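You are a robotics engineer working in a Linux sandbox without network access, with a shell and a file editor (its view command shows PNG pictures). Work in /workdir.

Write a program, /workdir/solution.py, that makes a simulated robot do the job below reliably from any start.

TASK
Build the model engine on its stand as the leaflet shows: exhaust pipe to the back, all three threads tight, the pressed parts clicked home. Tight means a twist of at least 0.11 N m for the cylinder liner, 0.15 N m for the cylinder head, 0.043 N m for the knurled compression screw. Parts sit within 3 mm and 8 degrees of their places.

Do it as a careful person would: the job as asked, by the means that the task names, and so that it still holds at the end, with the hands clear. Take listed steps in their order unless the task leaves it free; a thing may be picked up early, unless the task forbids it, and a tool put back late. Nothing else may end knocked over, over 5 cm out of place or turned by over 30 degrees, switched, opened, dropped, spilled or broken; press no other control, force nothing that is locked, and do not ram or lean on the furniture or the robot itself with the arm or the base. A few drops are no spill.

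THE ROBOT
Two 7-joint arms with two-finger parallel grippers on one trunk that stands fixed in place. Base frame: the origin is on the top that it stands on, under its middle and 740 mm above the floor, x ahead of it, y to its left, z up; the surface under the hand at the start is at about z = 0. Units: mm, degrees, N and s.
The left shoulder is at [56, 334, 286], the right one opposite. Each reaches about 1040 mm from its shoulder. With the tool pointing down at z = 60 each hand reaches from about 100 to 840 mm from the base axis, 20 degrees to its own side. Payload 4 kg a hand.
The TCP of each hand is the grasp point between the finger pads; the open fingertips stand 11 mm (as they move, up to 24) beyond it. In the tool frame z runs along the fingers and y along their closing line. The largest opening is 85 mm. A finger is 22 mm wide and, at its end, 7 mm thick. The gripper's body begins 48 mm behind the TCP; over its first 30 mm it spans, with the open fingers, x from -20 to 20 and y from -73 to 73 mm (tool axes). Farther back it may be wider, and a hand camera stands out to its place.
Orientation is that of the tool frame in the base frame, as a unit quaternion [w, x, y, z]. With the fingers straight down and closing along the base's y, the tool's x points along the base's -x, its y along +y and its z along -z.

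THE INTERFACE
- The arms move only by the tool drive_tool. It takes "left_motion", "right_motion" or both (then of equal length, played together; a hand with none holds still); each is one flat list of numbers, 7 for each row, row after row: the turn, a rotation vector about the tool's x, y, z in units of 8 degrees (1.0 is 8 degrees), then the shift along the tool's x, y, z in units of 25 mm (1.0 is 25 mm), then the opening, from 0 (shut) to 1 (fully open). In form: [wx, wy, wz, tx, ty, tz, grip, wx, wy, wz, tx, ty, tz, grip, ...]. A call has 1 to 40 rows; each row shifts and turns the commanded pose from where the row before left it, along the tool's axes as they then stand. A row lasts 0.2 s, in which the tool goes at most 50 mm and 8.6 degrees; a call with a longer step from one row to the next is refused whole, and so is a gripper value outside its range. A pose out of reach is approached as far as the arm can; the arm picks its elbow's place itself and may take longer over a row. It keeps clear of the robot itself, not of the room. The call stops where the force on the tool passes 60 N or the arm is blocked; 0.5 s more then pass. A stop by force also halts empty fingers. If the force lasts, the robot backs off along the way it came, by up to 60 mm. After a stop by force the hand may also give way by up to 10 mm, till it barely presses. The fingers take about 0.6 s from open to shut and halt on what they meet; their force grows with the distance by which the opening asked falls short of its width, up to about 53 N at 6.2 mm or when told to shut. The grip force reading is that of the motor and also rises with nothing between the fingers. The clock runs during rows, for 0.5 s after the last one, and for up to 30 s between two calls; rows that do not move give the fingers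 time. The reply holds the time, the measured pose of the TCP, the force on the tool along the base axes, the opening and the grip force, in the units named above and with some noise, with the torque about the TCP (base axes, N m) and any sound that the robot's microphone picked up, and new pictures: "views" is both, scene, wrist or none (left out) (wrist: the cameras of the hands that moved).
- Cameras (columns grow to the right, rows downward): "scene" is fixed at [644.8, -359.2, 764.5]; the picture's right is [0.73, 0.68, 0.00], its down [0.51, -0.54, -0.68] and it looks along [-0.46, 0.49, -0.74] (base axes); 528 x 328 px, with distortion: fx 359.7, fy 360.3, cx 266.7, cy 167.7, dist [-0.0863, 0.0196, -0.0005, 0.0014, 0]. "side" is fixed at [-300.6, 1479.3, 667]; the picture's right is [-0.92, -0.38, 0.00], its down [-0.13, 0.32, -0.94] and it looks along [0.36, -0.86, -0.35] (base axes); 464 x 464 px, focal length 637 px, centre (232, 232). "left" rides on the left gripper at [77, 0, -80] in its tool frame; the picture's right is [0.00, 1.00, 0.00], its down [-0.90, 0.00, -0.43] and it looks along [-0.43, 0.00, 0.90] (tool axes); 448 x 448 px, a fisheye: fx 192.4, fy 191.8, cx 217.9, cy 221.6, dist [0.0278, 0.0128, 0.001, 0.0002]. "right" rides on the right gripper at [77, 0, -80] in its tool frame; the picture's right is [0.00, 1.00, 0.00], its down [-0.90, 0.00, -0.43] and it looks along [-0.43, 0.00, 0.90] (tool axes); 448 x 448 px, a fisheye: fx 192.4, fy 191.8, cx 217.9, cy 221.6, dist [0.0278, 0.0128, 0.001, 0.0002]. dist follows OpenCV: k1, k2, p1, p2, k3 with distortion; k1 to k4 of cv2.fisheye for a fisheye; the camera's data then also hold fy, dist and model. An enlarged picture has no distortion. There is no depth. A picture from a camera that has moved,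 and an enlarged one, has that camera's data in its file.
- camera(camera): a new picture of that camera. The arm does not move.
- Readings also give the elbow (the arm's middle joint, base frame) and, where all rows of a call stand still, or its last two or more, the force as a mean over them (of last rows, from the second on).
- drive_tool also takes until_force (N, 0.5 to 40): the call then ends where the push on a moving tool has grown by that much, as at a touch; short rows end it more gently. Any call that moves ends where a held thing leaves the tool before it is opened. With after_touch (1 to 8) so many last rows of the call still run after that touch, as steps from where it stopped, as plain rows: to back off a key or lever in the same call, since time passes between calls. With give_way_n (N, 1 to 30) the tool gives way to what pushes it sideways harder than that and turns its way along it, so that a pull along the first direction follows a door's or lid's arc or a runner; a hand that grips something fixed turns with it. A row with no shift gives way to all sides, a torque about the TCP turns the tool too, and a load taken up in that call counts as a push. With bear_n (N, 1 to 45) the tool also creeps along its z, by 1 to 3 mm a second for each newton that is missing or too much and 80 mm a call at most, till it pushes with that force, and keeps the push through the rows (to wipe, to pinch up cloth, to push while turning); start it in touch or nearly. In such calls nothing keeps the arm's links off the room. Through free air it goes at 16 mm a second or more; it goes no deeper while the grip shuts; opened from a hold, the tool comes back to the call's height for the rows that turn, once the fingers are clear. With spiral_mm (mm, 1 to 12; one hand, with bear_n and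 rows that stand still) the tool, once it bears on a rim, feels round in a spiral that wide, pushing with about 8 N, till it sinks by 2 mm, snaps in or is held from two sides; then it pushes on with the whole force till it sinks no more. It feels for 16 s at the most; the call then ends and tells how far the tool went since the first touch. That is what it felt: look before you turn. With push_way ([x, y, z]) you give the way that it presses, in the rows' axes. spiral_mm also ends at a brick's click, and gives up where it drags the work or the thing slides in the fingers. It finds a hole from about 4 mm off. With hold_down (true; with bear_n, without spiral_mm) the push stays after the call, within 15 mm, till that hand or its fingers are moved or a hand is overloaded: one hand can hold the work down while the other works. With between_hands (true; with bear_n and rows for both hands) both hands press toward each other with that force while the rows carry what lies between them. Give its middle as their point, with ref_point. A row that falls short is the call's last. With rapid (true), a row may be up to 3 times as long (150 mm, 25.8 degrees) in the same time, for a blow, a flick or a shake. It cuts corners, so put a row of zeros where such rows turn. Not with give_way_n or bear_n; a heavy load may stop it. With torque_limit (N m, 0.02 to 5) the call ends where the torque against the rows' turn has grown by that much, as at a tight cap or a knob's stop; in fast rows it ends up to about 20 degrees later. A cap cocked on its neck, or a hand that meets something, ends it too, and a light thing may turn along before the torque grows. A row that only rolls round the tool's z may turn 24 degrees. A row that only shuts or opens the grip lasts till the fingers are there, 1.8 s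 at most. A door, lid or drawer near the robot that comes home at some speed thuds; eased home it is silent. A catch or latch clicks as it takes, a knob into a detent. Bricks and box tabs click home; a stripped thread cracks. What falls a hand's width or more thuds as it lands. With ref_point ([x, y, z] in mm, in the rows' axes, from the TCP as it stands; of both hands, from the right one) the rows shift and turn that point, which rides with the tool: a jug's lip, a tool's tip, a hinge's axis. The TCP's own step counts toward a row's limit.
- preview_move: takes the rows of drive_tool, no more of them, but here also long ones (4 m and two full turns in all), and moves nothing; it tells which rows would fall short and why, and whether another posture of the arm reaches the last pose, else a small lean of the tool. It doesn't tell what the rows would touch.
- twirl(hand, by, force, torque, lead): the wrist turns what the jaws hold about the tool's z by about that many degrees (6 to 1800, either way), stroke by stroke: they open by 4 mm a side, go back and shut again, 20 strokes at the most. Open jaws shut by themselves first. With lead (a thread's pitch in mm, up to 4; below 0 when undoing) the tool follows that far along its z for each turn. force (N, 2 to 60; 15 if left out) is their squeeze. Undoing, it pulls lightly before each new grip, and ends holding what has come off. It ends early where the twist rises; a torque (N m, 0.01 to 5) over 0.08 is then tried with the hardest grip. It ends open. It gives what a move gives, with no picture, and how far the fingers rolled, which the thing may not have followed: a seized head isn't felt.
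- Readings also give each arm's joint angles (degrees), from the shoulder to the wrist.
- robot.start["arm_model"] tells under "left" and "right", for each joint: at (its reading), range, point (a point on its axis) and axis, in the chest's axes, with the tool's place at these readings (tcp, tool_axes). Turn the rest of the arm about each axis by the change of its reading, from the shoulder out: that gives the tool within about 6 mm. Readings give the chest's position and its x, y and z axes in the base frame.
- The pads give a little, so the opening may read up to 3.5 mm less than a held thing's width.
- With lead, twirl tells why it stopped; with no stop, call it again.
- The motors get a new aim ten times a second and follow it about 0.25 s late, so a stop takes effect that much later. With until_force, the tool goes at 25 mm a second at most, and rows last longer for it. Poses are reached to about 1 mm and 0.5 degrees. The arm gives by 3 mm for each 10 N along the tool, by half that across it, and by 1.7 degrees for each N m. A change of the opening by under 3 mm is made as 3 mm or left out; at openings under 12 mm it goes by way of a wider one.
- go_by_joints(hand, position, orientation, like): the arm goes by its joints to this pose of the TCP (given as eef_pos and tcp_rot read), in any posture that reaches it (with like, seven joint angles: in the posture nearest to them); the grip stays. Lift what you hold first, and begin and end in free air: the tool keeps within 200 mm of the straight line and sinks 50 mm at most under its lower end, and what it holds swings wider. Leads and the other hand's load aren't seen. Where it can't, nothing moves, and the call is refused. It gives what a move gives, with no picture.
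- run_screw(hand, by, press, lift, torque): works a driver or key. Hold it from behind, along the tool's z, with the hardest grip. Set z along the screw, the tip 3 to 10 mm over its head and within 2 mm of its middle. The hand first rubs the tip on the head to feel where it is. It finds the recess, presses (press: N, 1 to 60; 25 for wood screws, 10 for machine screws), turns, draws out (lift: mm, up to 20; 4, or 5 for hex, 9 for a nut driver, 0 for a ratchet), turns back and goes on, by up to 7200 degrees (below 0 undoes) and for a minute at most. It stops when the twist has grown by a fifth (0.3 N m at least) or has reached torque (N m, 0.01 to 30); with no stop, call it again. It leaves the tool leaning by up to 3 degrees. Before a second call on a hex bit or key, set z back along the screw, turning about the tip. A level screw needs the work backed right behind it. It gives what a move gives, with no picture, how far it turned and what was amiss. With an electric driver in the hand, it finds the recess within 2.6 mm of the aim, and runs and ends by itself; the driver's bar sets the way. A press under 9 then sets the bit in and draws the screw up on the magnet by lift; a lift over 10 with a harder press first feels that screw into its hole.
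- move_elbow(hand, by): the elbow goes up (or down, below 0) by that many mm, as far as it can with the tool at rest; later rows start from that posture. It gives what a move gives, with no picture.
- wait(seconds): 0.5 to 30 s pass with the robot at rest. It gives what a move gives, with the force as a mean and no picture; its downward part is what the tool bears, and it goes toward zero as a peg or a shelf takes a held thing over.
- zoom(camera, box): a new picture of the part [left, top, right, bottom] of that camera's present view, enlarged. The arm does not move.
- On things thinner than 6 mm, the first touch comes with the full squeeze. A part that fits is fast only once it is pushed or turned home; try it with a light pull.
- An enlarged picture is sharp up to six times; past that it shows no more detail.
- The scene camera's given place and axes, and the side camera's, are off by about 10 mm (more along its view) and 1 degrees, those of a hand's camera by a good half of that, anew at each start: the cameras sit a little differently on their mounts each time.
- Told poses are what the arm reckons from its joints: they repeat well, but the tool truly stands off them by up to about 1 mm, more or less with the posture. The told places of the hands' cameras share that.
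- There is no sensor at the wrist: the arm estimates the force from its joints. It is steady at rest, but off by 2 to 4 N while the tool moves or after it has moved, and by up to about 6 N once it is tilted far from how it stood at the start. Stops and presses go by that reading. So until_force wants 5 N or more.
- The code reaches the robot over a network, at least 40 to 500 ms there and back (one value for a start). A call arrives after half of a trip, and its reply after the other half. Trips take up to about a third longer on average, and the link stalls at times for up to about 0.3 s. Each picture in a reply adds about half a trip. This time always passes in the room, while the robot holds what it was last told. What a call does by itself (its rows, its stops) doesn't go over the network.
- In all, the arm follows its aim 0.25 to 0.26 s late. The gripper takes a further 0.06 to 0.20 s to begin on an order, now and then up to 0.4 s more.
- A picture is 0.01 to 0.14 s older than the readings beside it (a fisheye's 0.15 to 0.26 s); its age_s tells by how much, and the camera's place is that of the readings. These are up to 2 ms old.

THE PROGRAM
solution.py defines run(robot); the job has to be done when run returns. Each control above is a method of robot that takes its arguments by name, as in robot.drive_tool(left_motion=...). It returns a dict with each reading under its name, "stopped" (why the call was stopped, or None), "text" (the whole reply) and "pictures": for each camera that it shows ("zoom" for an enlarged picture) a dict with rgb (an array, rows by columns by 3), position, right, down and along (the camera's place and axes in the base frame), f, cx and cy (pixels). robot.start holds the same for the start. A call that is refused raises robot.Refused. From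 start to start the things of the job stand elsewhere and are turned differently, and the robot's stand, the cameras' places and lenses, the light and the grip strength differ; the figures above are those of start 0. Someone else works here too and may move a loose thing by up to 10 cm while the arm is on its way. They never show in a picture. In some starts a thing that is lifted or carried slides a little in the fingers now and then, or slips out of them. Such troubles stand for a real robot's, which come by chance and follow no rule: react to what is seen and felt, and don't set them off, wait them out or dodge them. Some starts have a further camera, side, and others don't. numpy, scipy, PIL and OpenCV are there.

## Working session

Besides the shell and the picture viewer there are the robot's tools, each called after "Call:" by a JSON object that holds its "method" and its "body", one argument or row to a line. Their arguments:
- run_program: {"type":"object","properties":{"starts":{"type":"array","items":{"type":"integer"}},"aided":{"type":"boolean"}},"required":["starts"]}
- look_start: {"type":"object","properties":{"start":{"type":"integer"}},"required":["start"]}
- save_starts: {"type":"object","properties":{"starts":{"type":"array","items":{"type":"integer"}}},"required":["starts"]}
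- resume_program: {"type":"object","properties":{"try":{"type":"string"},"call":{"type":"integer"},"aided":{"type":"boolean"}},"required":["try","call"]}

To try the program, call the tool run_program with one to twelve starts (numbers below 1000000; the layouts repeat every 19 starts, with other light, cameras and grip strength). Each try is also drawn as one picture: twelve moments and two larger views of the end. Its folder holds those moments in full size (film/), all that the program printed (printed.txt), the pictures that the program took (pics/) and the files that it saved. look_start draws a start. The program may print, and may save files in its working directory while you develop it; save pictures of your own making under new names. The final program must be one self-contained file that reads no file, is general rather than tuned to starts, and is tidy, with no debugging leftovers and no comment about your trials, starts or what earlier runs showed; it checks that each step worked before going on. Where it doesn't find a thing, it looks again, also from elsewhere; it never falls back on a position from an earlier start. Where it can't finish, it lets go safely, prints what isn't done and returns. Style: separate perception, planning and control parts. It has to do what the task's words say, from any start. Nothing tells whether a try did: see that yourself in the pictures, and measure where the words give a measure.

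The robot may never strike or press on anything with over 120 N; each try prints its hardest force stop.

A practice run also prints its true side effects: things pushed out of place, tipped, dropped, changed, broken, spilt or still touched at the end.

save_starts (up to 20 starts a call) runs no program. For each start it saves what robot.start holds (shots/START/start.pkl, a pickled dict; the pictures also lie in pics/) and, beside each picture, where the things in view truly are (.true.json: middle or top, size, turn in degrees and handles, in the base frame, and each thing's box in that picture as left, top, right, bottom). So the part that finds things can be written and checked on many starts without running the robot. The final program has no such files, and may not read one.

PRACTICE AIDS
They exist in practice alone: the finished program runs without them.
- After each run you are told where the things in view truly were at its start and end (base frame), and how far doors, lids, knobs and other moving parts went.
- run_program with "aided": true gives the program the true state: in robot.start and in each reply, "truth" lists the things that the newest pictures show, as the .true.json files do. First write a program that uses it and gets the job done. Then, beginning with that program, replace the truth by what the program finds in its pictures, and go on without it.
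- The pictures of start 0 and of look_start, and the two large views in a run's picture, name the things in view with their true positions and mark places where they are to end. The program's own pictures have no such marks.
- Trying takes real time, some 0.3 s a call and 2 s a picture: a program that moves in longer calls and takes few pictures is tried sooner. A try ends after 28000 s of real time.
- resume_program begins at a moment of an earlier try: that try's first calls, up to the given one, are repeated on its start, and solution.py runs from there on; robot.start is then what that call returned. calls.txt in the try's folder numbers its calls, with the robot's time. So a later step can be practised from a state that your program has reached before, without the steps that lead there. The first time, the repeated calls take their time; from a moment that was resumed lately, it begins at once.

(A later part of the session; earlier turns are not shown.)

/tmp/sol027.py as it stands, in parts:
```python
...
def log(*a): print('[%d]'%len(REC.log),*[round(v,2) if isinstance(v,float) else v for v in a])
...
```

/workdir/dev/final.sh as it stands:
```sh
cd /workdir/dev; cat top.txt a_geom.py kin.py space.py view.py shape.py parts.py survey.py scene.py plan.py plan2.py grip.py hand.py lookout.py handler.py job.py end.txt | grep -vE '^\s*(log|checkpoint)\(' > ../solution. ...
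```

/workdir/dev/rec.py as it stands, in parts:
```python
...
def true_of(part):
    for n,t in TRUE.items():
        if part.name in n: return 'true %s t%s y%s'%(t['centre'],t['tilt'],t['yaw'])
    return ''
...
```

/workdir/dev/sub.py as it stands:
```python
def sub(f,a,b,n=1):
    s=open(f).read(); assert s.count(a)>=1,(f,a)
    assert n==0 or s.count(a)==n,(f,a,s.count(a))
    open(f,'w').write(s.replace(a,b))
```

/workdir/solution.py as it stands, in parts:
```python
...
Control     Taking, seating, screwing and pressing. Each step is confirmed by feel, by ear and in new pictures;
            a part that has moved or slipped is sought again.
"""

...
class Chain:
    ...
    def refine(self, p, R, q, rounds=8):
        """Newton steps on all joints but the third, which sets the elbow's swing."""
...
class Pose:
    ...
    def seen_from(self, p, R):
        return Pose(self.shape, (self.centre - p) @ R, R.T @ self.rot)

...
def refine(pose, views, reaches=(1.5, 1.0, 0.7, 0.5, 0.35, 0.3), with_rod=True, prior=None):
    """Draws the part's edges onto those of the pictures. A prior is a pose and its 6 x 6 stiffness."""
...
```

```bash
cd /workdir; sed -n 1980,2300p solution.py
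```

```text
    def survey(self):
        """Maps the table and finds how the hands' cameras sit."""
        views = []
        for stations in SWEEPS:
            views += self.views_from_above(stations)
            board = find_board(views)
            self.scene.stand = board and find_stand(views, board)
            if self.scene.stand:
                break
        else:
            raise NoWay("the board with the stand is not to be seen")
        self.map_table(views)
        for hand in self.handiest(self.scene.stand.centre):
            self.calibrate(hand)
        self.map_table(views)
        if len(self.scene.rough) < len(KIT):
            self.map_table(views + self.views_from_above(SWEEPS[1]))

    def survey_again(self):
        self.review()
        self.map_table(self.views_from_above(SWEEPS[0]))

    def map_table(self, views):
        scene = self.scene
        loose = [part for part in KIT if part not in scene.mounted]
        board = find_board(views) or scene.board
        scene.furnish(board)
        scene.fixed.pop("leaflet", None)
        leaflet = Overview(views, board, scene.screens() + scene.things(loose)).find_leaflet()
        scene.fixed["leaflet"] = leaflet or Box(board.centre + board.rot @ [330, 0, 140], [200, 700, 300], board.rot)
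        overview = Overview(views, board, scene.screens() + scene.things(loose))
        scene.rough = overview.find_parts(loose)
        scene.poses = {part: pose for part, pose in scene.poses.items() if part not in scene.rough}
        scene.fixed.pop("unseen", None)
        scene.fixed["clutter"] = overview.find_clutter(scene.rough)

    def calibrate(self, hand):
        views = []
        for _ in range(2):
            for posture in calibration_postures(hand, self.scene.stand):
                if hand.try_travel(posture):
                    views.append(hand.zoom(self.scene.stand.at([0, 0, 35]), 115))
            stand = calibrate(hand, views, self.scene.stand)
            if stand.fit > 0.45:
                self.scene.stand = stand
                return
            hand.mount, views = (np.zeros(3), np.eye(3)), []
            self.find_stand_again()
        raise NoWay("the %s camera does not show the stand well enough" % hand.name)

    def find_stand_again(self):
        scene = self.scene
        stand = find_stand(self.views_over(scene.stand.centre), scene.board, scene.stand if scene.mounted else None)
        if stand is None:
            raise NoWay("the stand is no longer to be seen")
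        scene.move_stand(stand)

    def locate(self, part):
        """The exact pose of a part. It is sought at its last place, then around there, then all over the table."""
        scene, best = self.scene, Pose(part.shape, np.zeros(3), np.eye(3))
        for places in self.likely_places(part):
            for place in places:
                if best.fit < GOOD_FIT:
                    best = max(best, self.measure(part, place) or best, key=lambda pose: pose.fit)
            if best.fit > (POOR_FIT if part in scene.mounted else FAIR_FIT):
                break
        if best.fit < POOR_FIT:
            raise NoWay("the %s is nowhere to be seen" % part.name)
        scene.forget(part)
        scene.poses[part] = best
        if part is SCREW and best.tilt < 5 and abs(best.foot[2] - BOARD_SIZE[2]) < 3:
            scene.fixed.setdefault("holder", Cylinder(best.foot, best.foot + 14 * Z, 12.5))
        return best

    def likely_places(self, part):
        """Lists of places to seek a part at, each from a wider look than the one before."""
        scene = self.scene
        if scene.place_of(part) is not None:
            yield [scene.place_of(part)]
            if part in scene.mounted:
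                self.review()
                yield [scene.place_of(part)]
                scene.mounted.discard(part)
            yield self.sightings(part, self.views_over(scene.place_of(part)))
        yield self.sightings(part, self.views_from_above(SWEEPS[0]))
        yield self.sightings(part, self.views_over(scene.stand.centre), scene.stand.plate())
        yield self.sightings(part, self.views_from_above(SWEEPS[1]))

    def sightings(self, part, views, plate=None):
        scene = self.scene
        screens = scene.screens() + scene.things((part, "plate") if plate else (part,))
        places = Overview(views, scene.board, screens).sightings(part, plate) if views else []
        return [place + bool(plate) * Stand.PLATE * Z for place in places]

    def measure(self, part, near):
        """The pose that suits the part best near a point; None if the place cannot be seen, or if the pose is sunk
        into the top, as the match with a print or a bolt would be."""
        scene, views = self.scene, []
        screens = scene.screens() + scene.things((part,)) + [scene.fixed["clutter"]]
        for hand in self.handiest(near):
            if len(views) < 2:
                views += self.views_around(hand, near, part.shape.reach + 16, 215, screens)
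        if len(self.screened(views, part)) < 2:
            return None
        poses = [track(scene.poses[part], views, 5, 3, 4)] if part in scene.mounted else []
        poses = [find_rod(pose, views) if part.shape.rod else pose for pose in poses]
        if not any(pose.fit > GOOD_FIT for pose in poses):
            poses.append(search(part.shape, near, views))
        pose = best_of(poses)
        pose = rested(pose.flipped() if part.even and pose.tilt > 90 else pose, views, scene.level_at(pose.centre))
        return pose if scene.above_tops(pose.centre) > min(part.shape.radius, part.shape.length / 2) / 2 else None

    def glance(self, hand, thing, pose, reach, point=None):
        """Follows a thing in one picture from where the hand is."""
        view = hand.zoom(pose.centre, pose.shape.reach + 12) if point is None else hand.zoom(point, 45)
        return track(pose, self.screened([view], thing), reach)

    def follow_engine(self, hand, thing, point):
        """Shifts the whole engine to where the stand, or a part on it, is seen. Tells whether it was seen."""
        scene = self.scene
        known = scene.stand if thing == "stand" else scene.poses[thing]
        seen = self.glance(hand, thing, known, 6, point if thing == "stand" else None)
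        shift = seen.centre - known.centre
        found = seen.fit > POOR_FIT and np.linalg.norm(shift) < 4.2
        if found:
            scene.move_stand(seen if thing == "stand" else scene.stand.moved(np.append(shift, 0 * Z)))
        return found

    def gripped(self, hand, part, pose):
        """How a part sits between the pads that have just closed on it, in the tool's frame."""
        pose = pose.seen_from(hand.p, hand.R)
        square = unit(pose.axis * (Y if is_endwise(pose) else X + Z))
        pose = pose.moved(np.append(-pose.centre[1] * Y, np.cross(pose.axis, square)))
        view = hand.zoom(hand.p + hand.R @ pose.centre, part.shape.reach + 12)
        expected, views = pose.carried(hand.p, hand.R), self.screened([view], part)
        prior = expected, stiffness((0.6, 0.6, 0.3), (0.8, 0.8, 3))
        seen = refine(expected, views, with_rod=False, prior=prior).seen_from(hand.p, hand.R)
        return seen

    def check_held(self, hand):
        """Looks how the part sits in the hand, and tells whether it has kept its seat."""
        if hand.width < hand.opening + 0.8:
            hand.lose()
        view = hand.zoom(hand.load().centre, hand.part.shape.reach + 12)
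        view.blockers, before = hand.fingers(), hand.held
        seen = find_in_hand(hand.load(), view, hand.p + hand.R[:, 2] * (fingertip(hand.width) - 8), hand.R[:, 1])
        hand.held = seen.seen_from(hand.p, hand.R)
        return np.linalg.norm(hand.held.centre - before.centre) < 2 and angle_between(hand.held.axis, before.axis) < 3

    def review(self):
        """Pictures of the engine from three sides; the stand is followed in them."""
        scene = self.scene
        for _ in range(2):
            hand = next((hand for hand in self.hands if hand.part), self.handiest(scene.stand.centre)[0])
            views = self.views_around(hand, scene.stand.at([0, 0, 70]), 105, 270)
            if views:
                stand = track(scene.stand, self.screened(views, "stand"), 9)
                if stand.fit > POOR_FIT:
                    scene.move_stand(stand)
                    return views
            self.find_stand_again()
        raise NoWay("the engine cannot be made out")

    def inspect(self, step, views):
        """How a part sits on the engine in the pictures of a review."""
        part = step.part
        expected = step.goal(self.scene.stand, self.scene.poses[part].yaw)
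        pose = track(expected, self.screened(views, part), 3, 3, 2)
        pose = find_rod(pose, views) if part.shape.rod else pose
        self.scene.poses[part] = step.goal(self.scene.stand, pose.yaw)
        return pose

    def confirms(self, step, views):
        pose = self.inspect(step, views)
        return pose.fit > POOR_FIT and step.is_home(pose, self.scene.stand)

    def pipe_error(self):
        """By how many degrees the exhaust pipe points away from the back."""
        return wrap(self.inspect(step_of(RING), self.review()).yaw - self.scene.stand.yaw)

    def bar_lag(self, hand):
        """By how many degrees the screw's bar lags behind the open fingers that stand around it."""
        yaw = heading(hand.R[:, 0])
        screw = Pose(SCREW.shape, hand.p - (SCREW.hold + fingertip(SCREW.width) - SCREW.shape.length / 2) * Z, turn(Z, yaw))
        views = self.screened([hand.zoom(screw.centre + 8 * Z, 26)], SCREW)
        screw = find_rod(track(screw, views, 3, 1.5), views, range(-12, 50, 2))
        return wrap(screw.yaw - yaw, 180)


# ----------------------------------------------------------------------------
# Control: taking, setting down and fitting parts
# ----------------------------------------------------------------------------

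PROBES = np.array([radius * turn(Z, angle)[:, 0] for radius, count in ((0.0, 1), (1.2, 6), (2.3, 12))
                   for angle in np.arange(count) * 360 / count])


class Handler:
    def __init__(self, hands, scene, lookout):
        self.hands, self.scene, self.lookout = hands, scene, lookout

    def take(self, grip):
        """Takes a part and lifts it."""
        hand, part = grip.hand, grip.part
        hand.set_opening(grip.opening)
        hand.travel(grip.posture)
        seen = self.lookout.glance(hand, part, grip.pose, 3)
        if seen.fit < 0.3 or np.linalg.norm(seen.centre - grip.pose.centre) > 3.5:
            raise Lost("the %s is no longer where it was seen" % part.name)
        p = grip.p + seen.centre - grip.pose.centre
        if not hand.descend(p, grip.R):
            self.scene.failed_grips.append(grip)
            raise Lost("the fingers met something on the way to the %s" % part.name)
        self.close_on(grip, seen)
        self.scene.forget(part)
        hand.rise(HOVER)

    def close_on(self, grip, pose):
        hand, part = grip.hand, grip.part
        hand.set_opening(grip.width - part.squeeze)
        if not hand.holds(grip.width):
            self.scene.failed_grips.append(grip)
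            hand.set_opening(grip.opening)
            raise Lost("the fingers did not close on the %s" % part.name)
        hand.held, hand.part = self.lookout.gripped(hand, part, pose), part

    def hand_over(self, giver):
        """Passes the screw from the hand that holds its shank to the other one, and returns that hand."""
        for _ in range(3):
            offer, grip = plan_handover(giver)
            giver.travel(offer)
            if self.lookout.check_held(giver):
                break
        taker, (p, R) = grip.hand, tool_for(grip.held, giver.load())
        taker.set_opening(grip.opening)
        taker.go_past(grip.posture)
        try:
            taker.zoom(giver.load().centre, 40)
            if not taker.descend(p, R, origin=-R[:, 2]):
                raise Lost("the fingers met something on the way to the %s" % SCREW.name)
            self.close_on(grip, giver.load())
            giver.part = giver.held = None
            giver.set_opening(SHANK_WIDTH + 14)
        finally:
            empty = taker if giver.part else giver
            empty.line(empty.p - HOVER * empty.R[:, 2], step=12)
            empty.park()
        return taker

    def let_go(self, hand, pose, rise):
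        self.scene.poses[hand.part], width = pose, span(hand.part, hand.held)
        hand.part = hand.held = None
        hand.set_opening(width + 9)
        hand.rise(rise)

    def set_down(self, hand, attitude=STANDING):
        """Puts the held part on a free place of the board."""
        for _ in range(3):
            goal, posture = plan_any_rest(hand, attitude)
            hand.travel(posture)
            if self.lookout.check_held(hand):
                break
        p, R = tool_for(hand.held, goal)
        if hand.descend(p + 5 * Z, R, 1.0):
            hand.line(p - 4 * Z, R, step=1.0, until_force=5)
        self.let_go(hand, hand.load(), HOVER)

    def insert(self, hand, step):
        """Brings the held part onto its seat, and tells whether it got there."""
        for _ in range(5):
            goal, posture, cost = best_goal(hand, step.part, hand.held, step.goals(self.scene.stand), step.entry + SIGHT)
            if not np.isfinite(cost) or (step.light_host and self.scene.clicks < 0):
                break
            hand.travel(posture)
            if not self.lookout.check_held(hand):
                continue
            if not self.lookout.follow_engine(hand, step.host, goal.at(step.entry - step.rest)):
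                self.lookout.review()
            elif self.lower(hand, step, step.goal(self.scene.stand, goal.yaw)):
                return True
        return False

    def lower(self, hand, step, goal):
        """Lowers the held part over its seat. If it lands on the rim, it feels round for the seat; on a light host,
        which a sideways push would work loose, it tries the spots nearby from above instead."""
        p, R = tool_for(hand.held, goal)
        for aim in p + (PROBES if step.light_host else PROBES[:1]):
            if not hand.descend(aim + (step.entry + 4) * Z, R, 0.35):
                break
            hand.line(aim + (step.rest - 1.5) * Z, R, step=2, until_force=6)
            hand.bear(7)
            if hand.p[2] - p[2] > step.seated_under and not step.light_host:
                hand.bear(9, spiral_mm=4)
            beside, over = np.linalg.norm((hand.p - p)[:2]), hand.p[2] - p[2]
            if beside > 4.5 or over < -4.5:
                break
            if over < step.seated_under:
                return True
            hand.rise(4)
        hand.line(p + (step.entry + SIGHT) * Z, R, step=10)
        return False

    def free_hands(self):
        """Draws the hands back from whatever they are close to, and empties them."""
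        for hand in self.hands:
            hand.back_off()
            if hand.part:
                self.set_down(hand)

    def put_down_here(self, hand):
        """Lowers the held part until it rests on whatever is below."""
        hand.line(hand.p - hand.load().bottom() * Z, step=4, until_force=6)
        self.let_go(hand, hand.load(), HOVER)


# ----------------------------------------------------------------------------
# Control: making parts fast
# ----------------------------------------------------------------------------

TWIST, KNURL_TWIST = 0.3, 0.25
PRESSES, LAST_PUSH = (15, 22, 30, 38, 45), 16.0
```

```bash
cd /workdir; sed -n 2300,2570p solution.py
```

```text
PRESSES, LAST_PUSH = (15, 22, 30, 38, 45), 16.0
BAR_ROOM, BAR_PLAY, PIPE_AT = 40.0, 22.0, 36.0


class Fastener:
    def __init__(self, scene, lookout):
        self.scene, self.lookout = scene, lookout
        self.silent = []

    def come_to(self, part, height, opening, yaws=range(0, 360, 15), roll=None):
        """Brings a hand down over a seated part, with the TCP at this height over the part's foot."""
        def place():
            return self.scene.poses[part].foot + height * Z

        frames = np.array([tool_frame(yaw) for yaw in yaws])
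        hands = self.lookout.handiest(place())
        hand, _, R, posture = best_approach(hands, place(), frames, opening, (part,), roll)
        hand.set_opening(opening)
        hand.travel(posture)
        if not self.lookout.follow_engine(hand, HEAD if part is SCREW else part, None):
            raise Lost("the %s is not on its seat" % part.name)
        if not hand.descend(place(), R, 0.4):
            raise Lost("the fingers met something at the %s" % part.name)
        return hand

    def tighten(self, part):
        """Screws a part down until a further turn no longer moves it."""
        hand = self.come_to(part, part.hold + fingertip(part.width), part.width + 9)
        for _ in range(7):
            rolled, reached = hand.twirl(1500, TWIST)
            if reached and rolled < 20:
                break
        hand.rise(HOVER)
        return reached and rolled < 20

    def start_screw(self, hand):
        """Turns the screw into its thread while it is still held."""
        upright = angle_between(hand.R[:, 2], -Z) < 10
        degrees = np.clip(150 - hand.roll, 0, 120 if upright else 45)
        hand.swing(hand.load().centre, degrees, lead=1.0, torque_limit=KNURL_TWIST)

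    def tighten_screw(self):
        """Turns the knurl half a turn at a time, with the bar between the pads, until the pads slip on it."""
        yaw = self.scene.poses[SCREW].yaw
        hand = self.come_to(SCREW, SCREW.hold + fingertip(SCREW.width), BAR_ROOM, (yaw, yaw + 180), roll=-70)
        centre, lowest, stiff, tight = hand.p.copy(), hand.p[2] - 3, False, False
        hand.swing(centre, -self.lookout.bar_lag(hand), rate=8)
        for _ in range(20):
            hand.set_opening(SCREW.width - 3)
            if not hand.holds(SCREW.width):
                hand.set_opening(BAR_ROOM)
                raise Lost("the fingers did not close on the %s" % SCREW.name)
            if stiff:
                rolled = hand.swing(centre, BAR_PLAY, lead=1.0)
            else:
                rolled = hand.swing(centre, np.clip(90 - hand.roll, 40, 180), lead=1.0, torque_limit=KNURL_TWIST)
            stopped = bool(hand.stopped)
            hand.set_opening(BAR_ROOM)
            lag = self.lookout.bar_lag(hand)
            tight, stiff = stiff and rolled > 12 and lag > rolled - 8, stopped or lag > 8
            if tight or (rolled < 12 and not stopped):
                break
            hand.swing(centre, -lag - 180 * (hand.roll - lag > 45), rate=8)
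            centre[2] = max(centre[2] - (rolled - lag) / 360, lowest)
            hand.settle(centre, tool_frame(heading(hand.R[:, 1]) - 90))
        hand.rise(HOVER)
        return tight

    def press(self, part):
        """Presses a part home with the shut fingertips, harder and harder until it clicks.
        One that has borne the hardest push twice is left as it is."""
        hand = self.come_to(part, part.shape.length + fingertip(0) + 6, 0.0)
        start = hand.p.copy()
        hand.line(start - 12 * Z, step=2, until_force=6)
        for force in PRESSES:
            hand.bear(force)
            if self.scene.clicks > 0:
                break
        else:
            hand.line(hand.p - LAST_PUSH * Z, step=1.5)
        hand.line(start + HOVER * Z, step=12)
        if self.scene.clicks <= 0:
            self.silent.append(part)
        return self.scene.clicks > 0 or self.silent.count(part) > 1

    def aim_pipe(self):
        """Sets the exhaust pipe to the back, which can be done until the head clamps its ring."""
        for _ in range(6):
            if abs(self.lookout.pipe_error()) < 4 or abs(error := self.lookout.pipe_error()) < 4:
                return True
            self.turn_pipe(error)
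        return False

    def turn_pipe(self, error):
        """Takes the exhaust pipe loosely between the fingers and swings it round."""
        ring = self.scene.poses[RING]
        frames = np.array([tool_frame(ring.yaw + flip, pitch) for flip in (0, 180) for pitch in (-30, -15, 0, 15, 30)])
        places = ring.centre + PIPE_AT * ring.rot[:, 0] - (fingertip(12) - 6) * frames[:, :, 2]
        hand, p, R, posture = best_approach(self.lookout.handiest(ring.centre), places, frames, 24.0, (RING,))
        hand.set_opening(24)
        hand.travel(posture)
        hand.zoom(ring.centre, 60)
        if hand.descend(p, R):
            hand.set_opening(10)
            hand.swing(ring.centre, np.clip(error, -40, 40), rate=3, until_force=12)
            hand.set_opening(24)
        hand.rise(HOVER)


# ----------------------------------------------------------------------------
# The job
# ----------------------------------------------------------------------------

ATTEMPTS, SURVEYS, SETBACKS = 16, 3, 3
NEARBY = 170.0


class Job:
    def __init__(self, robot):
        self.scene = Scene(robot.start)
        self.hands = [Hand(robot, name, self.scene) for name in ("left", "right")]
        for hand, other in zip(self.hands, self.hands[::-1]):
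            hand.planner.other, hand.planner.other_solids = other, other.solids()
        self.lookout = Lookout(self.hands, self.scene)
        self.handler = Handler(self.hands, self.scene, self.lookout)
        self.fastener = Fastener(self.scene, self.lookout)
        self.done = []

    def build(self):
        self.prepare()
        self.assemble()

    def prepare(self):
        for hand in self.hands:
            hand.rise(max(0.0, 390 - hand.p[2]))
        for _ in range(SURVEYS):
            try:
                for hand in self.hands:
                    hand.back_off()
                    hand.park()
                return self.lookout.survey()
            except NoWay as trouble:
                print("Looking again: %s." % trouble)
        raise NoWay("the table could not be made out")

    def assemble(self):
        """Takes the steps in their order, and goes back by one if its part has come loose."""
        for _ in range(SETBACKS + 1):
            try:
                for step in STEPS[len(self.done):]:
                    self.install(step)
                    self.done.append(step)
                break
            except Loose as trouble:
                print("Going back: %s." % trouble)
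                self.done.pop()
        self.look_over()

    def install(self, step):
        """Works on a step until it is seen to be done. If troubles pile up, the whole table is looked at anew."""
        self.scene.clicks, fast, troubles, surveys = 0, False, 0, 0
        for _ in range(ATTEMPTS):
            try:
                self.handler.free_hands()
                if troubles >= 3:
                    if surveys == SURVEYS:
                        break
                    troubles, surveys = 0, surveys + 1
                    self.lookout.survey_again()
                if fast or self.seat(step):
                    fast = self.fasten(step)
                    if fast and self.lookout.confirms(step, self.lookout.review()):
                        return
                    fast = fast and step.fastening is not None
            except Loose:
                raise
            except Exception as trouble:
                print("Looking again: %s." % trouble)
                fast, troubles = False, troubles + (1 if isinstance(trouble, Lost) else 3)
        raise NoWay("the %s would not go on" % step.part.name)

    def seat(self, step):
        """Brings a part a move nearer to its seat, and tells whether it is on it."""
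        part, scene = step.part, self.scene
        pose = self.lookout.locate(part)
        if not step.is_seated(pose, scene.stand):
            grip = self.choose_grip(step, pose)
            self.handler.take(grip)
            if grip.attitude:
                self.handler.set_down(grip.hand, grip.attitude)
                return False
            hand = self.handler.hand_over(grip.hand) if grip.by_shank else grip.hand
            if not self.handler.insert(hand, step):
                self.handler.set_down(hand)
                self.check_host(step)
                return False
            if part is SCREW:
                self.fastener.start_screw(hand)
            self.handler.let_go(hand, step.goal(scene.stand, hand.load().yaw, step.rest), step.entry + 40)
        scene.mounted.add(part)
        return part not in (RING, HEAD) or self.fastener.aim_pipe()

    def choose_grip(self, step, pose):
        """A grip that fits the part or turns it upright; failing that, one that moves it, or a neighbour, into the open."""
        part, scene, hands = step.part, self.scene, self.lookout.handiest(pose.centre)
        loose = [other for other in KIT if other not in scene.mounted and scene.place_of(other) is not None]
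        gaps = {other: np.linalg.norm(scene.place_of(other) - pose.centre) for other in loose if other is not part}
        neighbours = sorted((other for other in gaps if gaps[other] < NEARBY), key=gaps.get)
        for other in [None] + [other for other in neighbours if other in scene.rough]:
            if other:
                self.lookout.locate(other)
            grip = plan_fitting(hands, step, pose, scene.stand) or plan_turning(hands, part, pose)
            if grip:
                return grip
        for other in [part] + [other for other in neighbours if other is not SCREW]:
            grip = plan_moving(hands, other, scene.poses[other])
            if grip:
                return grip
        scene.failed_grips.clear()
        raise NoWay("there is no way to take hold of the %s" % part.name)

    def check_host(self, step):
        if step.light_host:
            if self.scene.clicks < 0 or not self.lookout.confirms(step_of(step.host), self.lookout.review()):
                raise Loose("the %s has come loose" % step.host.name)

    def fasten(self, step):
        if step.fastening == "thread":
            return self.fastener.tighten(step.part)
        if step.fastening == "knurl":
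            return self.fastener.tighten_screw()
        return step.fastening is None or self.fastener.press(step.part)

    def look_over(self):
        """Takes a step off the list of those done if its part is no longer seen at its place."""
        doubtful = [step for step in self.done if step.part not in (LINER, PISTON)]
        for _ in range(3):
            views = self.lookout.review() if doubtful else []
            doubtful = [step for step in doubtful if not self.lookout.confirms(step, views)]
        self.done = [step for step in self.done if step not in doubtful]

    def finish(self):
        """Leaves the hands empty and clear."""
        for attempt in range(4):
            try:
                for hand in self.hands:
                    if hand.part and attempt > 1:
                        self.handler.put_down_here(hand)
                self.handler.free_hands()
                for hand in self.hands:
                    hand.park()
                return
            except Exception as trouble:
                print("Clearing the hands: %s." % trouble)

    def report(self):
        left = [step.part.name for step in STEPS if step not in self.done]
        print("Not done: %s." % ", ".join(left) if left else "The engine is built.")
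        for part in KIT:
            if self.fastener.silent.count(part) > 1:
                print("No click was heard from the %s." % part.name)


def run(robot):
    job = Job(robot)
    try:
        job.build()
    except Exception as trouble:
        print("Giving up: %s." % trouble)
    job.finish()
    job.report()
```

```bash
cd /workdir/dev; grep -n -A4 "seen = refine(expected, views, with_rod=False, prior=prior)" lookout.py; grep -n -B3 -A5 "error := " *.py | grep -v "^t[0-9]"
```

```text
190:        seen = refine(expected, views, with_rod=False, prior=prior).seen_from(hand.p, hand.R)
191-        log("gripped", seen.centre - pose.centre, np.degrees(np.cross(pose.axis, seen.axis)), hand.p + hand.R @ seen.centre, true_of(part))
192-        return seen
193-
194-    def check_held(self, hand):
handler.py-230-    def aim_pipe(self):
handler.py-231-        """Sets the exhaust pipe to the back, which can be done until the head clamps its ring."""
handler.py-232-        for _ in range(6):
handler.py:233:            if abs(self.lookout.pipe_error()) < 4 or abs(error := self.lookout.pipe_error()) < 4:
handler.py-234-                return True
handler.py-235-            self.turn_pipe(error)
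handler.py-236-        return False
handler.py-237-
handler.py-238-    def turn_pipe(self, error):
```

```bash
cd /workdir/dev; python3 - <<'E'
from sub import sub
sub('lookout.py','''        seen = refine(expected, views, with_rod=False, prior=prior).seen_from(hand.p, hand.R)
        log("gripped", seen.centre - pose.centre, np.degrees(np.cross(pose.axis, seen.axis)), hand.p + hand.R @ seen.centre, true_of(part))
        return seen
''','''        return refine(expected, views, with_rod=False, prior=prior).seen_from(hand.p, hand.R)
''')
sub('handler.py','''        """Sets the exhaust pipe to the back, which can be done until the head clamps its ring."""
''','''        """Sets the exhaust pipe to the back, which can be done until the head clamps its ring.
        It is turned only if two looks in a row show it off."""
''')
sub('top.txt','''            a part that has moved or slipped is sought again.
''','''            a part that has moved or slipped is sought again, and a fallen screw is righted from hand to hand.
''')
E
sh final.sh; cd ..; awk 'length>125' solution.py | wc -l; grep -nE "truth|open\(|pickle|log\(|start0|TODO|debug" solution.py | grep -v np.log; python3 -c "import solution"; cp solution.py final_038.py; cp -r dev dev_bak_038
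```

```text
unknown attrs ['Refused', 'drive_tool', 'go_by_joints']
unused ['run'] []
0
```

Call:
{"method": "run_program", "body": {
  "starts": [1012,1013,1014,1015,1016,1017,1018,1019,1020,1021,1022,1023],
  "aided": false
}}

```text
start 1012: the program ran to its end; ended at 1940 s after 701 calls; force stops 0; side effects: none; picture: runs/038_start1012/film.png
truly, at the start (base frame, mm): exhaust ring middle [215.0, 287.0, 21.0], turned -55.0 degrees; finned jacket middle [357.0, -60.0, 26.0], turned -33.0 degrees; fuel tank middle [363.0, -150.0, 45.0], turned -177.0 degrees; cylinder liner middle [173.0, 209.0, 31.0], turned 52.0 degrees; contra piston middle [320.0, 280.0, 23.0], turned -90.0 degrees; cylinder head middle [231.0, -148.0, 27.0], turned -134.0 degrees; knurled compression screw middle [325.0, -270.0, 29.0], turned -90.0 degrees; intake venturi middle [384.0, -8.0, 23.0], turned -94.0 degrees; air filter middle [376.0, 233.0, 27.0], turned -79.0 degrees; tank cap middle [205.0, -297.0, 22.0], turned -109.0 degrees; model engine leaflet middle [548.0, 33.0, 133.0], turned -91.0 degrees; engine crankcase middle [225.0, 10.0, 59.0], turned -90.0 degrees; engine board middle [265.0, 10.0, 15.0], turned -90.0 degrees
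truly, at the end (base frame, mm): exhaust ring middle [238.0, 14.0, 93.0], turned -93.0 degrees; finned jacket middle [225.0, 15.0, 110.0], turned 86.0 degrees; fuel tank middle [225.0, -60.0, 57.0], turned 139.0 degrees; cylinder liner middle [225.0, 15.0, 103.0], turned 130.0 degrees; contra piston middle [225.0, 15.0, 129.0], turned -105.0 degrees; cylinder head middle [225.0, 15.0, 133.0], turned -144.0 degrees; knurled compression screw middle [225.0, 15.0, 150.0], turned 24.0 degrees; intake venturi middle [225.0, 63.0, 80.0], turned 1.0 degrees; air filter middle [225.0, 63.0, 99.0], turned 146.0 degrees; tank cap middle [225.0, -60.0, 85.0], turned -138.0 degrees
The engine is built.

start 1013: the program ran to its end; ended at 1872 s after 685 calls; force stops 0; side effects: none; picture: runs/038_start1013/film.png
truly, at the start (base frame, mm): exhaust ring middle [265.0, 337.0, 21.0], turned -55.0 degrees; finned jacket middle [397.0, 73.0, 26.0], turned -114.0 degrees; fuel tank middle [378.0, -9.0, 45.0], turned 125.0 degrees; cylinder liner middle [180.0, 42.0, 24.0], turned -169.0 degrees; contra piston middle [370.0, 330.0, 23.0], turned -90.0 degrees; cylinder head middle [170.0, -220.0, 12.0], turned 49.0 degrees; knurled compression screw middle [375.0, -220.0, 29.0], turned -90.0 degrees; intake venturi middle [404.0, 172.0, 23.0], turned 37.0 degrees; air filter middle [412.0, 250.0, 27.0], turned 41.0 degrees; tank cap middle [321.0, -214.0, 22.0], turned 97.0 degrees; engine crankcase middle [275.0, 60.0, 59.0], turned -90.0 degrees; model engine leaflet middle [572.0, 30.0, 133.0], turned -94.0 degrees; engine board middle [315.0, 60.0, 15.0], turned -90.0 degrees; drone prop middle [441.0, 873.0, 136.0], turned 178.0 degrees;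 lipo pack middle [579.0, 893.0, 143.0], turned 172.0 degrees; spares box leaflet middle [914.0, 620.0, 273.0], turned -90.0 degrees
truly, at the end (base frame, mm): exhaust ring middle [288.0, 64.0, 93.0], turned -91.0 degrees; finned jacket middle [275.0, 64.0, 110.0], turned -99.0 degrees; fuel tank middle [275.0, -10.0, 57.0], turned 171.0 degrees; cylinder liner middle [275.0, 65.0, 103.0], turned 15.0 degrees; contra piston middle [275.0, 65.0, 129.0], turned -180.0 degrees; cylinder head middle [275.0, 65.0, 133.0], turned 26.0 degrees; knurled compression screw middle [275.0, 65.0, 150.0], turned -1.0 degrees; intake venturi middle [275.0, 113.0, 80.0], turned -73.0 degrees; air filter middle [275.0, 113.0, 99.0], turned -34.0 degrees; tank cap middle [275.0, -10.0, 85.0], turned 157.0 degrees
Looking again: the fingers did not close on the air filter.
The engine is built.

start 1014: the program ran to its end; ended at 1984 s after 787 calls; force stops 0; side effects: none; picture: runs/038_start1014/film.png
truly, at the start (base frame, mm): exhaust ring middle [265.0, 187.0, 21.0], turned -55.0 degrees; finned jacket middle [371.0, 116.0, 26.0], turned 100.0 degrees; fuel tank middle [410.0, -219.0, 45.0], turned -47.0 degrees; cylinder liner middle [155.0, -114.0, 16.0], turned 119.0 degrees; contra piston middle [370.0, 180.0, 23.0], turned -90.0 degrees; cylinder head middle [237.0, -282.0, 27.0], turned 111.0 degrees; knurled compression screw middle [375.0, -370.0, 29.0], turned -90.0 degrees; intake venturi middle [344.0, -261.0, 23.0], turned 101.0 degrees; air filter middle [431.0, -302.0, 27.0], turned 163.0 degrees; tank cap middle [254.0, -452.0, 7.0], turned 111.0 degrees; model engine leaflet middle [588.0, -22.0, 133.0], turned -84.0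 degrees; club t-shirt middle [444.0, -565.0, 35.0], its own corners (two of the hem, then the upper outer ends) [[363.0, -560.0, 2.0], [439.0, -542.0, 1.0], [460.0, -663.0, 1.0], [383.0, -492.0, 3.0]], the middle of its top edge [536.0, -618.0, 2.0], 17% lying open; engine board middle [315.0, -90.0, 15.0], turned -90.0 degrees; engine crankcase middle [275.0, -90.0, 59.0], turned -90.0 degrees
truly, at the end (base frame, mm): exhaust ring middle [287.0, -85.0, 93.0], turned -91.0 degrees; finned jacket middle [275.0, -85.0, 110.0], turned 143.0 degrees; fuel tank middle [275.0, -160.0, 57.0], turned 17.0 degrees; cylinder liner middle [275.0, -85.0, 103.0], turned 14.0 degrees; contra piston middle [275.0, -85.0, 129.0], turned -60.0 degrees; cylinder head middle [275.0, -85.0, 133.0], turned -3.0 degrees; knurled compression screw middle [275.0, -85.0, 150.0], turned -88.0 degrees; intake venturi middle [275.0, -37.0, 80.0], turned -161.0 degrees; air filter middle [275.0, -37.0, 99.0], turned 148.0 degrees; tank cap middle [275.0, -160.0, 85.0], turned 30.0 degrees
Looking again: the finned jacket slipped out of the fingers.
The engine is built.

start 1015: the program ran to its end; ended at 1740 s after 718 calls; force stops 0; side effects: none; picture: runs/038_start1015/film.png
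truly, at the start (base frame, mm): exhaust ring middle [265.0, 287.0, 21.0], turned -55.0 degrees; finned jacket middle [388.0, -56.0, 26.0], turned 90.0 degrees; fuel tank middle [364.0, -179.0, 45.0], turned -112.0 degrees; cylinder liner middle [275.0, 164.0, 31.0], turned 82.0 degrees; contra piston middle [370.0, 280.0, 23.0], turned -90.0 degrees; cylinder head middle [218.0, -336.0, 20.0], turned -49.0 degrees; knurled compression screw middle [375.0, -270.0, 29.0], turned -90.0 degrees; intake venturi middle [427.0, -192.0, 23.0], turned 175.0 degrees; air filter middle [416.0, 207.0, 27.0], turned -105.0 degrees; tank cap middle [229.0, -251.0, 22.0], turned -109.0 degrees; engine crankcase middle [275.0, 10.0, 59.0], turned -90.0 degrees; model engine leaflet middle [577.0, 122.0, 133.0], turned -97.0 degrees; engine board middle [315.0, 10.0, 15.0], turned -90.0 degrees; club t-shirt middle [444.0, -465.0, 35.0], its own corners (two of the hem, then the upper outer ends) [[363.0, -460.0, 2.0], [439.0, -442.0, 1.0], [460.0, -563.0, 1.0], [383.0, -392.0, 3.0]], the middle of its top edge [536.0, -518.0, 2.0], 17% lying open
truly, at the end (base frame, mm): exhaust ring middle [288.0, 14.0, 93.0], turned -91.0 degrees; finned jacket middle [275.0, 15.0, 110.0], turned 150.0 degrees; fuel tank middle [276.0, -60.0, 57.0], turned -143.0 degrees; cylinder liner middle [275.0, 14.0, 103.0], turned 95.0 degrees; contra piston middle [275.0, 14.0, 129.0], turned -134.0 degrees; cylinder head middle [275.0, 14.0, 133.0], turned -63.0 degrees; knurled compression screw middle [275.0, 14.0, 150.0], turned -75.0 degrees; intake venturi middle [275.0, 62.0, 80.0], turned 97.0 degrees; air filter middle [275.0, 62.0, 99.0], turned 151.0 degrees; tank cap middle [276.0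, -60.0, 85.0], turned -109.0 degrees
The engine is built.

start 1016: the program ran to its end; ended at 1885 s after 707 calls; force stops 0; side effects: none; picture: runs/038_start1016/film.png
truly, at the start (base frame, mm): exhaust ring middle [265.0, 287.0, 21.0], turned -55.0 degrees; finned jacket middle [418.0, 182.0, 26.0], turned -147.0 degrees; fuel tank middle [431.0, -112.0, 45.0], turned 164.0 degrees; cylinder liner middle [176.0, -14.0, 23.0], turned 161.0 degrees; contra piston middle [370.0, 280.0, 23.0], turned -90.0 degrees; cylinder head middle [262.0, -350.0, 12.0], turned 45.0 degrees; knurled compression screw middle [375.0, -270.0, 29.0], turned -90.0 degrees; intake venturi middle [424.0, 107.0, 23.0], turned -170.0 degrees; air filter middle [420.0, 8.0, 27.0], turned 91.0 degrees; tank cap middle [291.0, -147.0, 22.0], turned 91.0 degrees; model engine leaflet middle [596.0, 51.0, 133.0], turned -87.0 degrees; engine crankcase middle [275.0, 10.0, 59.0], turned -90.0 degrees; engine board middle [315.0, 10.0, 15.0], turned -90.0 degrees; club t-shirt middle [444.0, -465.0, 35.0], its own corners (two of the hem, then the upper outer ends) [[363.0, -461.0, 2.0], [439.0, -442.0, 1.0], [460.0, -563.0, 1.0], [383.0, -392.0, 3.0]], the middle of its top edge [535.0, -518.0, 2.0], 17% lying open
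truly, at the end (base frame, mm): exhaust ring middle [288.0, 15.0, 93.0], turned -91.0 degrees; finned jacket middle [275.0, 15.0, 110.0], turned 93.0 degrees; fuel tank middle [276.0, -60.0, 57.0], turned -31.0 degrees; cylinder liner middle [275.0, 15.0, 103.0], turned -134.0 degrees; contra piston middle [275.0, 15.0, 129.0], turned -179.0 degrees; cylinder head middle [275.0, 15.0, 133.0], turned 39.0 degrees; knurled compression screw middle [275.0, 15.0, 150.0], turned 0.0 degrees; intake venturi middle [275.0, 63.0, 80.0], turned -134.0 degrees; air filter middle [275.0, 63.0, 99.0], turned 61.0 degrees; tank cap middle [276.0, -60.0, 85.0], turned -134.0 degrees
Looking again: the cylinder liner slipped out of the fingers.
The engine is built.

start 1017: the program ran to its end; ended at 1836 s after 679 calls; force stops 0; side effects: none; picture: runs/038_start1017/film.png
truly, at the start (base frame, mm): exhaust ring middle [265.0, 287.0, 21.0], turned -55.0 degrees; finned jacket middle [388.0, 98.0, 26.0], turned -88.0 degrees; fuel tank middle [334.0, -188.0, 45.0], turned -179.0 degrees; cylinder liner middle [162.0, -1.0, 16.0], turned -162.0 degrees; contra piston middle [370.0, 280.0, 23.0], turned -90.0 degrees; cylinder head middle [201.0, -333.0, 20.0], turned -147.0 degrees; knurled compression screw middle [375.0, -270.0, 29.0], turned -90.0 degrees; intake venturi middle [429.0, 165.0, 23.0], turned 82.0 degrees; air filter middle [402.0, 197.0, 27.0], turned -173.0 degrees; tank cap middle [289.0, -291.0, 22.0], turned 21.0 degrees; model engine leaflet middle [580.0, -29.0, 133.0], turned -93.0 degrees; engine crankcase middle [275.0, 10.0, 59.0], turned -90.0 degrees; engine board middle [315.0, 10.0, 15.0], turned -90.0 degrees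; club t-shirt middle [444.0, -465.0, 35.0], its own corners (two of the hem, then the upper outer ends) [[363.0, -460.0, 2.0], [439.0, -442.0, 1.0], [460.0, -563.0, 1.0], [383.0, -392.0, 3.0]], the middle of its top edge [536.0, -518.0, 2.0], 17% lying open
truly, at the end (base frame, mm): exhaust ring middle [288.0, 16.0, 93.0], turned -91.0 degrees; finned jacket middle [276.0, 15.0, 110.0], turned -132.0 degrees; fuel tank middle [276.0, -60.0, 57.0], turned -15.0 degrees; cylinder liner middle [276.0, 15.0, 103.0], turned -179.0 degrees; contra piston middle [276.0, 15.0, 129.0], turned -134.0 degrees; cylinder head middle [276.0, 15.0, 133.0], turned 180.0 degrees; knurled compression screw middle [276.0, 15.0, 150.0], turned -16.0 degrees; intake venturi middle [276.0, 63.0, 80.0], turned 136.0 degrees; air filter middle [276.0, 63.0, 99.0], turned 141.0 degrees; tank cap middle [276.0, -60.0, 85.0], turned 67.0 degrees
The engine is built.

start 1018: the program ran to its end; ended at 1854 s after 717 calls; force stops 0; side effects: none; picture: runs/038_start1018/film.png
truly, at the start (base frame, mm): exhaust ring middle [265.0, 287.0, 21.0], turned -55.0 degrees; finned jacket middle [372.0, 108.0, 26.0], turned -171.0 degrees; fuel tank middle [378.0, -40.0, 45.0], turned -167.0 degrees; cylinder liner middle [158.0, 114.0, 16.0], turned 164.0 degrees; contra piston middle [370.0, 280.0, 23.0], turned -90.0 degrees; cylinder head middle [291.0, -251.0, 27.0], turned 145.0 degrees; knurled compression screw middle [375.0, -270.0, 29.0], turned -90.0 degrees; intake venturi middle [348.0, -107.0, 23.0], turned 75.0 degrees; air filter middle [412.0, 225.0, 27.0], turned 88.0 degrees; tank cap middle [197.0, -305.0, 22.0], turned 142.0 degrees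; model engine leaflet middle [568.0, 48.0, 133.0], turned -95.0 degrees; engine crankcase middle [275.0, 10.0, 59.0], turned -90.0 degrees; engine board middle [315.0, 10.0, 15.0], turned -90.0 degrees; club t-shirt middle [444.0, -465.0, 35.0], its own corners (two of the hem, then the upper outer ends) [[363.0, -461.0, 2.0], [439.0, -442.0, 1.0], [460.0, -563.0, 1.0], [383.0, -392.0, 3.0]], the middle of its top edge [535.0, -518.0, 2.0], 17% lying open
truly, at the end (base frame, mm): exhaust ring middle [288.0, 15.0, 93.0], turned -90.0 degrees; finned jacket middle [276.0, 15.0, 110.0], turned 158.0 degrees; fuel tank middle [275.0, -60.0, 57.0], turned -137.0 degrees; cylinder liner middle [275.0, 15.0, 103.0], turned -158.0 degrees; contra piston middle [275.0, 15.0, 129.0], turned -144.0 degrees; cylinder head middle [275.0, 15.0, 133.0], turned 146.0 degrees; knurled compression screw middle [275.0, 15.0, 150.0], turned -1.0 degrees; intake venturi middle [275.0, 63.0, 80.0], turned -19.0 degrees; air filter middle [275.0, 63.0, 99.0], turned 58.0 degrees; tank cap middle [275.0, -60.0, 85.0], turned 127.0 degrees
Looking again: the fingers did not close on the contra piston.
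The engine is built.

start 1019: the program ran to its end; ended at 1810 s after 719 calls; force stops 0; side effects: none; picture: runs/038_start1019/film.png
truly, at the start (base frame, mm): exhaust ring middle [265.0, 287.0, 21.0], turned -55.0 degrees; finned jacket middle [384.0, 200.0, 26.0], turned 165.0 degrees; fuel tank middle [423.0, -164.0, 45.0], turned 98.0 degrees; cylinder liner middle [169.0, 149.0, 20.0], turned 120.0 degrees; contra piston middle [370.0, 280.0, 23.0], turned -90.0 degrees; cylinder head middle [216.0, -237.0, 27.0], turned 2.0 degrees; knurled compression screw middle [375.0, -270.0, 29.0], turned -90.0 degrees; intake venturi middle [413.0, -49.0, 23.0], turned -154.0 degrees; air filter middle [471.0, 87.0, 12.0], turned 86.0 degrees; tank cap middle [173.0, -144.0, 7.0], turned -143.0 degrees; model engine leaflet middle [584.0, -44.0, 133.0], turned -90.0 degrees; engine crankcase middle [275.0, 10.0, 59.0], turned -90.0 degrees; engine board middle [315.0, 10.0, 15.0], turned -90.0 degrees
truly, at the end (base frame, mm): exhaust ring middle [288.0, 15.0, 93.0], turned -91.0 degrees; finned jacket middle [276.0, 15.0, 110.0], turned 105.0 degrees; fuel tank middle [276.0, -60.0, 57.0], turned -22.0 degrees; cylinder liner middle [275.0, 15.0, 103.0], turned 60.0 degrees; contra piston middle [275.0, 15.0, 129.0], turned -150.0 degrees; cylinder head middle [275.0, 15.0, 133.0], turned 100.0 degrees; knurled compression screw middle [275.0, 15.0, 150.0], turned -61.0 degrees; intake venturi middle [275.0, 63.0, 80.0], turned 50.0 degrees; air filter middle [275.0, 63.0, 99.0], turned -160.0 degrees; tank cap middle [276.0, -60.0, 85.0], turned 157.0 degrees
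The engine is built.

start 1020: the program ran to its end; ended at 1803 s after 652 calls; force stops 0; side effects: none; picture: runs/038_start1020/film.png
truly, at the start (base frame, mm): exhaust ring middle [265.0, 287.0, 21.0], turned -55.0 degrees; finned jacket middle [427.0, 142.0, 26.0], turned -95.0 degrees; fuel tank middle [364.0, -194.0, 45.0], turned 29.0 degrees; cylinder liner middle [149.0, 183.0, 16.0], turned -123.0 degrees; contra piston middle [370.0, 280.0, 23.0], turned -90.0 degrees; cylinder head middle [168.0, -214.0, 12.0], turned 154.0 degrees; knurled compression screw middle [375.0, -270.0, 29.0], turned -90.0 degrees; intake venturi middle [397.0, -129.0, 23.0], turned -175.0 degrees; air filter middle [358.0, 166.0, 27.0], turned 62.0 degrees; tank cap middle [303.0, -337.0, 7.0], turned 138.0 degrees; model engine leaflet middle [594.0, 47.0, 133.0], turned -90.0 degrees; engine crankcase middle [275.0, 10.0, 59.0], turned -90.0 degrees; engine board middle [315.0, 10.0, 15.0], turned -90.0 degrees; club t-shirt middle [444.0, -465.0, 35.0], its own corners (two of the hem, then the upper outer ends) [[363.0, -461.0, 2.0], [439.0, -442.0, 1.0], [460.0, -563.0, 1.0], [383.0, -392.0, 3.0]], the middle of its top edge [535.0, -518.0, 2.0], 17% lying open
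truly, at the end (base frame, mm): exhaust ring middle [287.0, 14.0, 93.0], turned -89.0 degrees; finned jacket middle [275.0, 14.0, 110.0], turned -125.0 degrees; fuel tank middle [274.0, -61.0, 57.0], turned -1.0 degrees; cylinder liner middle [275.0, 14.0, 103.0], turned 75.0 degrees; contra piston middle [275.0, 14.0, 129.0], turned -135.0 degrees; cylinder head middle [275.0, 14.0, 133.0], turned 133.0 degrees; knurled compression screw middle [275.0, 14.0, 150.0], turned -79.0 degrees; intake venturi middle [275.0, 62.0, 80.0], turned 91.0 degrees; air filter middle [275.0, 62.0, 99.0], turned 62.0 degrees; tank cap middle [274.0, -61.0, 85.0], turned 168.0 degrees
The engine is built.

start 1021: the program ran to its end; ended at 2145 s after 841 calls; force stops 0; side effects: none; picture: runs/038_start1021/film.png
truly, at the start (base frame, mm): exhaust ring middle [265.0, 287.0, 21.0], turned -55.0 degrees; finned jacket middle [425.0, 96.0, 26.0], turned -80.0 degrees; fuel tank middle [374.0, 32.0, 45.0], turned 78.0 degrees; cylinder liner middle [149.0, 190.0, 16.0], turned 171.0 degrees; contra piston middle [370.0, 280.0, 23.0], turned -90.0 degrees; cylinder head middle [168.0, -281.0, 12.0], turned 6.0 degrees; knurled compression screw middle [375.0, -270.0, 29.0], turned -90.0 degrees; intake venturi middle [344.0, -85.0, 23.0], turned 163.0 degrees; air filter middle [479.0, 20.0, 12.0], turned 137.0 degrees; tank cap middle [295.0, -194.0, 22.0], turned 78.0 degrees; model engine leaflet middle [587.0, 7.0, 133.0], turned -92.0 degrees; engine crankcase middle [275.0, 10.0, 59.0], turned -90.0 degrees; engine board middle [315.0, 10.0, 15.0], turned -90.0 degrees
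truly, at the end (base frame, mm): exhaust ring middle [287.0, 15.0, 93.0], turned -89.0 degrees; finned jacket middle [275.0, 15.0, 110.0], turned -141.0 degrees; fuel tank middle [276.0, -60.0, 57.0], turned 63.0 degrees; cylinder liner middle [275.0, 15.0, 103.0], turned -164.0 degrees; contra piston middle [275.0, 15.0, 129.0], turned -135.0 degrees; cylinder head middle [275.0, 15.0, 133.0], turned 90.0 degrees; knurled compression screw middle [275.0, 15.0, 150.0], turned 13.0 degrees; intake venturi middle [275.0, 63.0, 80.0], turned -180.0 degrees; air filter middle [275.0, 63.0, 99.0], turned -87.0 degrees; tank cap middle [276.0, -60.0, 85.0], turned 139.0 degrees
Looking again: the fingers did not close on the venturi.
The engine is built.

start 1022: the program ran to its end; ended at 1779 s after 689 calls; force stops 0; side effects: none; picture: runs/038_start1022/film.png
truly, at the start (base frame, mm): exhaust ring middle [265.0, 337.0, 21.0], turned -55.0 degrees; finned jacket middle [371.0, 129.0, 26.0], turned -53.0 degrees; fuel tank middle [396.0, -75.0, 45.0], turned 159.0 degrees; cylinder liner middle [214.0, 219.0, 31.0], turned -144.0 degrees; contra piston middle [370.0, 330.0, 23.0], turned -90.0 degrees; cylinder head middle [149.0, -94.0, 12.0], turned -120.0 degrees; knurled compression screw middle [375.0, -220.0, 29.0], turned -90.0 degrees; intake venturi middle [395.0, 270.0, 23.0], turned 149.0 degrees; air filter middle [366.0, 20.0, 27.0], turned 15.0 degrees; tank cap middle [234.0, -289.0, 11.0], turned 31.0 degrees; model engine leaflet middle [594.0, 125.0, 133.0], turned -86.0 degrees; engine crankcase middle [275.0, 60.0, 59.0], turned -90.0 degrees; engine board middle [315.0, 60.0, 15.0], turned -90.0 degrees
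truly, at the end (base frame, mm): exhaust ring middle [287.0, 64.0, 93.0], turned -91.0 degrees; finned jacket middle [275.0, 65.0, 110.0], turned -83.0 degrees; fuel tank middle [275.0, -9.0, 57.0], turned -97.0 degrees; cylinder liner middle [275.0, 65.0, 103.0], turned 163.0 degrees; contra piston middle [275.0, 65.0, 129.0], turned 149.0 degrees; cylinder head middle [275.0, 65.0, 133.0], turned -74.0 degrees; knurled compression screw middle [275.0, 65.0, 150.0], turned -79.0 degrees; intake venturi middle [275.0, 113.0, 80.0], turned 0.0 degrees; air filter middle [275.0, 113.0, 99.0], turned -16.0 degrees; tank cap middle [275.0, -9.0, 85.0], turned -80.0 degrees
The engine is built.

start 1023: the program ran to its end; ended at 2012 s after 733 calls; force stops 0; side effects: none; picture: runs/038_start1023/film.png
truly, at the start (base frame, mm): exhaust ring middle [265.0, 287.0, 21.0], turned -55.0 degrees; finned jacket middle [397.0, -30.0, 26.0], turned 3.0 degrees; fuel tank middle [415.0, -151.0, 45.0], turned 0.0 degrees; cylinder liner middle [214.0, 162.0, 31.0], turned -140.0 degrees; contra piston middle [370.0, 280.0, 23.0], turned -90.0 degrees; cylinder head middle [256.0, -348.0, 20.0], turned -172.0 degrees; knurled compression screw middle [375.0, -270.0, 29.0], turned -90.0 degrees; intake venturi middle [355.0, 125.0, 23.0], turned 127.0 degrees; air filter middle [384.0, -95.0, 27.0], turned 80.0 degrees; tank cap middle [309.0, -302.0, 22.0], turned 0.0 degrees; model engine leaflet middle [569.0, 4.0, 133.0], turned -90.0 degrees; engine crankcase middle [275.0, 10.0, 59.0], turned -90.0 degrees; engine board middle [315.0, 10.0, 15.0], turned -90.0 degrees; club t-shirt middle [444.0, -465.0, 35.0], its own corners (two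 of the hem, then the upper outer ends) [[363.0, -460.0, 2.0], [439.0, -442.0, 1.0], [460.0, -563.0, 1.0], [383.0, -392.0, 3.0]], the middle of its top edge [536.0, -518.0, 2.0], 17% lying open
truly, at the end (base frame, mm): exhaust ring middle [287.0, 15.0, 93.0], turned -90.0 degrees; finned jacket middle [276.0, 15.0, 110.0], turned 18.0 degrees; fuel tank middle [275.0, -60.0, 57.0], turned -105.0 degrees; cylinder liner middle [275.0, 15.0, 103.0], turned 97.0 degrees; contra piston middle [275.0, 15.0, 129.0], turned -180.0 degrees; cylinder head middle [275.0, 15.0, 133.0], turned -112.0 degrees; knurled compression screw middle [275.0, 15.0, 150.0], turned -64.0 degrees; intake venturi middle [275.0, 63.0, 80.0], turned -106.0 degrees; air filter middle [275.0, 63.0, 99.0], turned 50.0 degrees; tank cap middle [275.0, -60.0, 85.0], turned 74.0 degrees
Looking again: the fingers did not close on the cylinder liner.
The engine is built.
```

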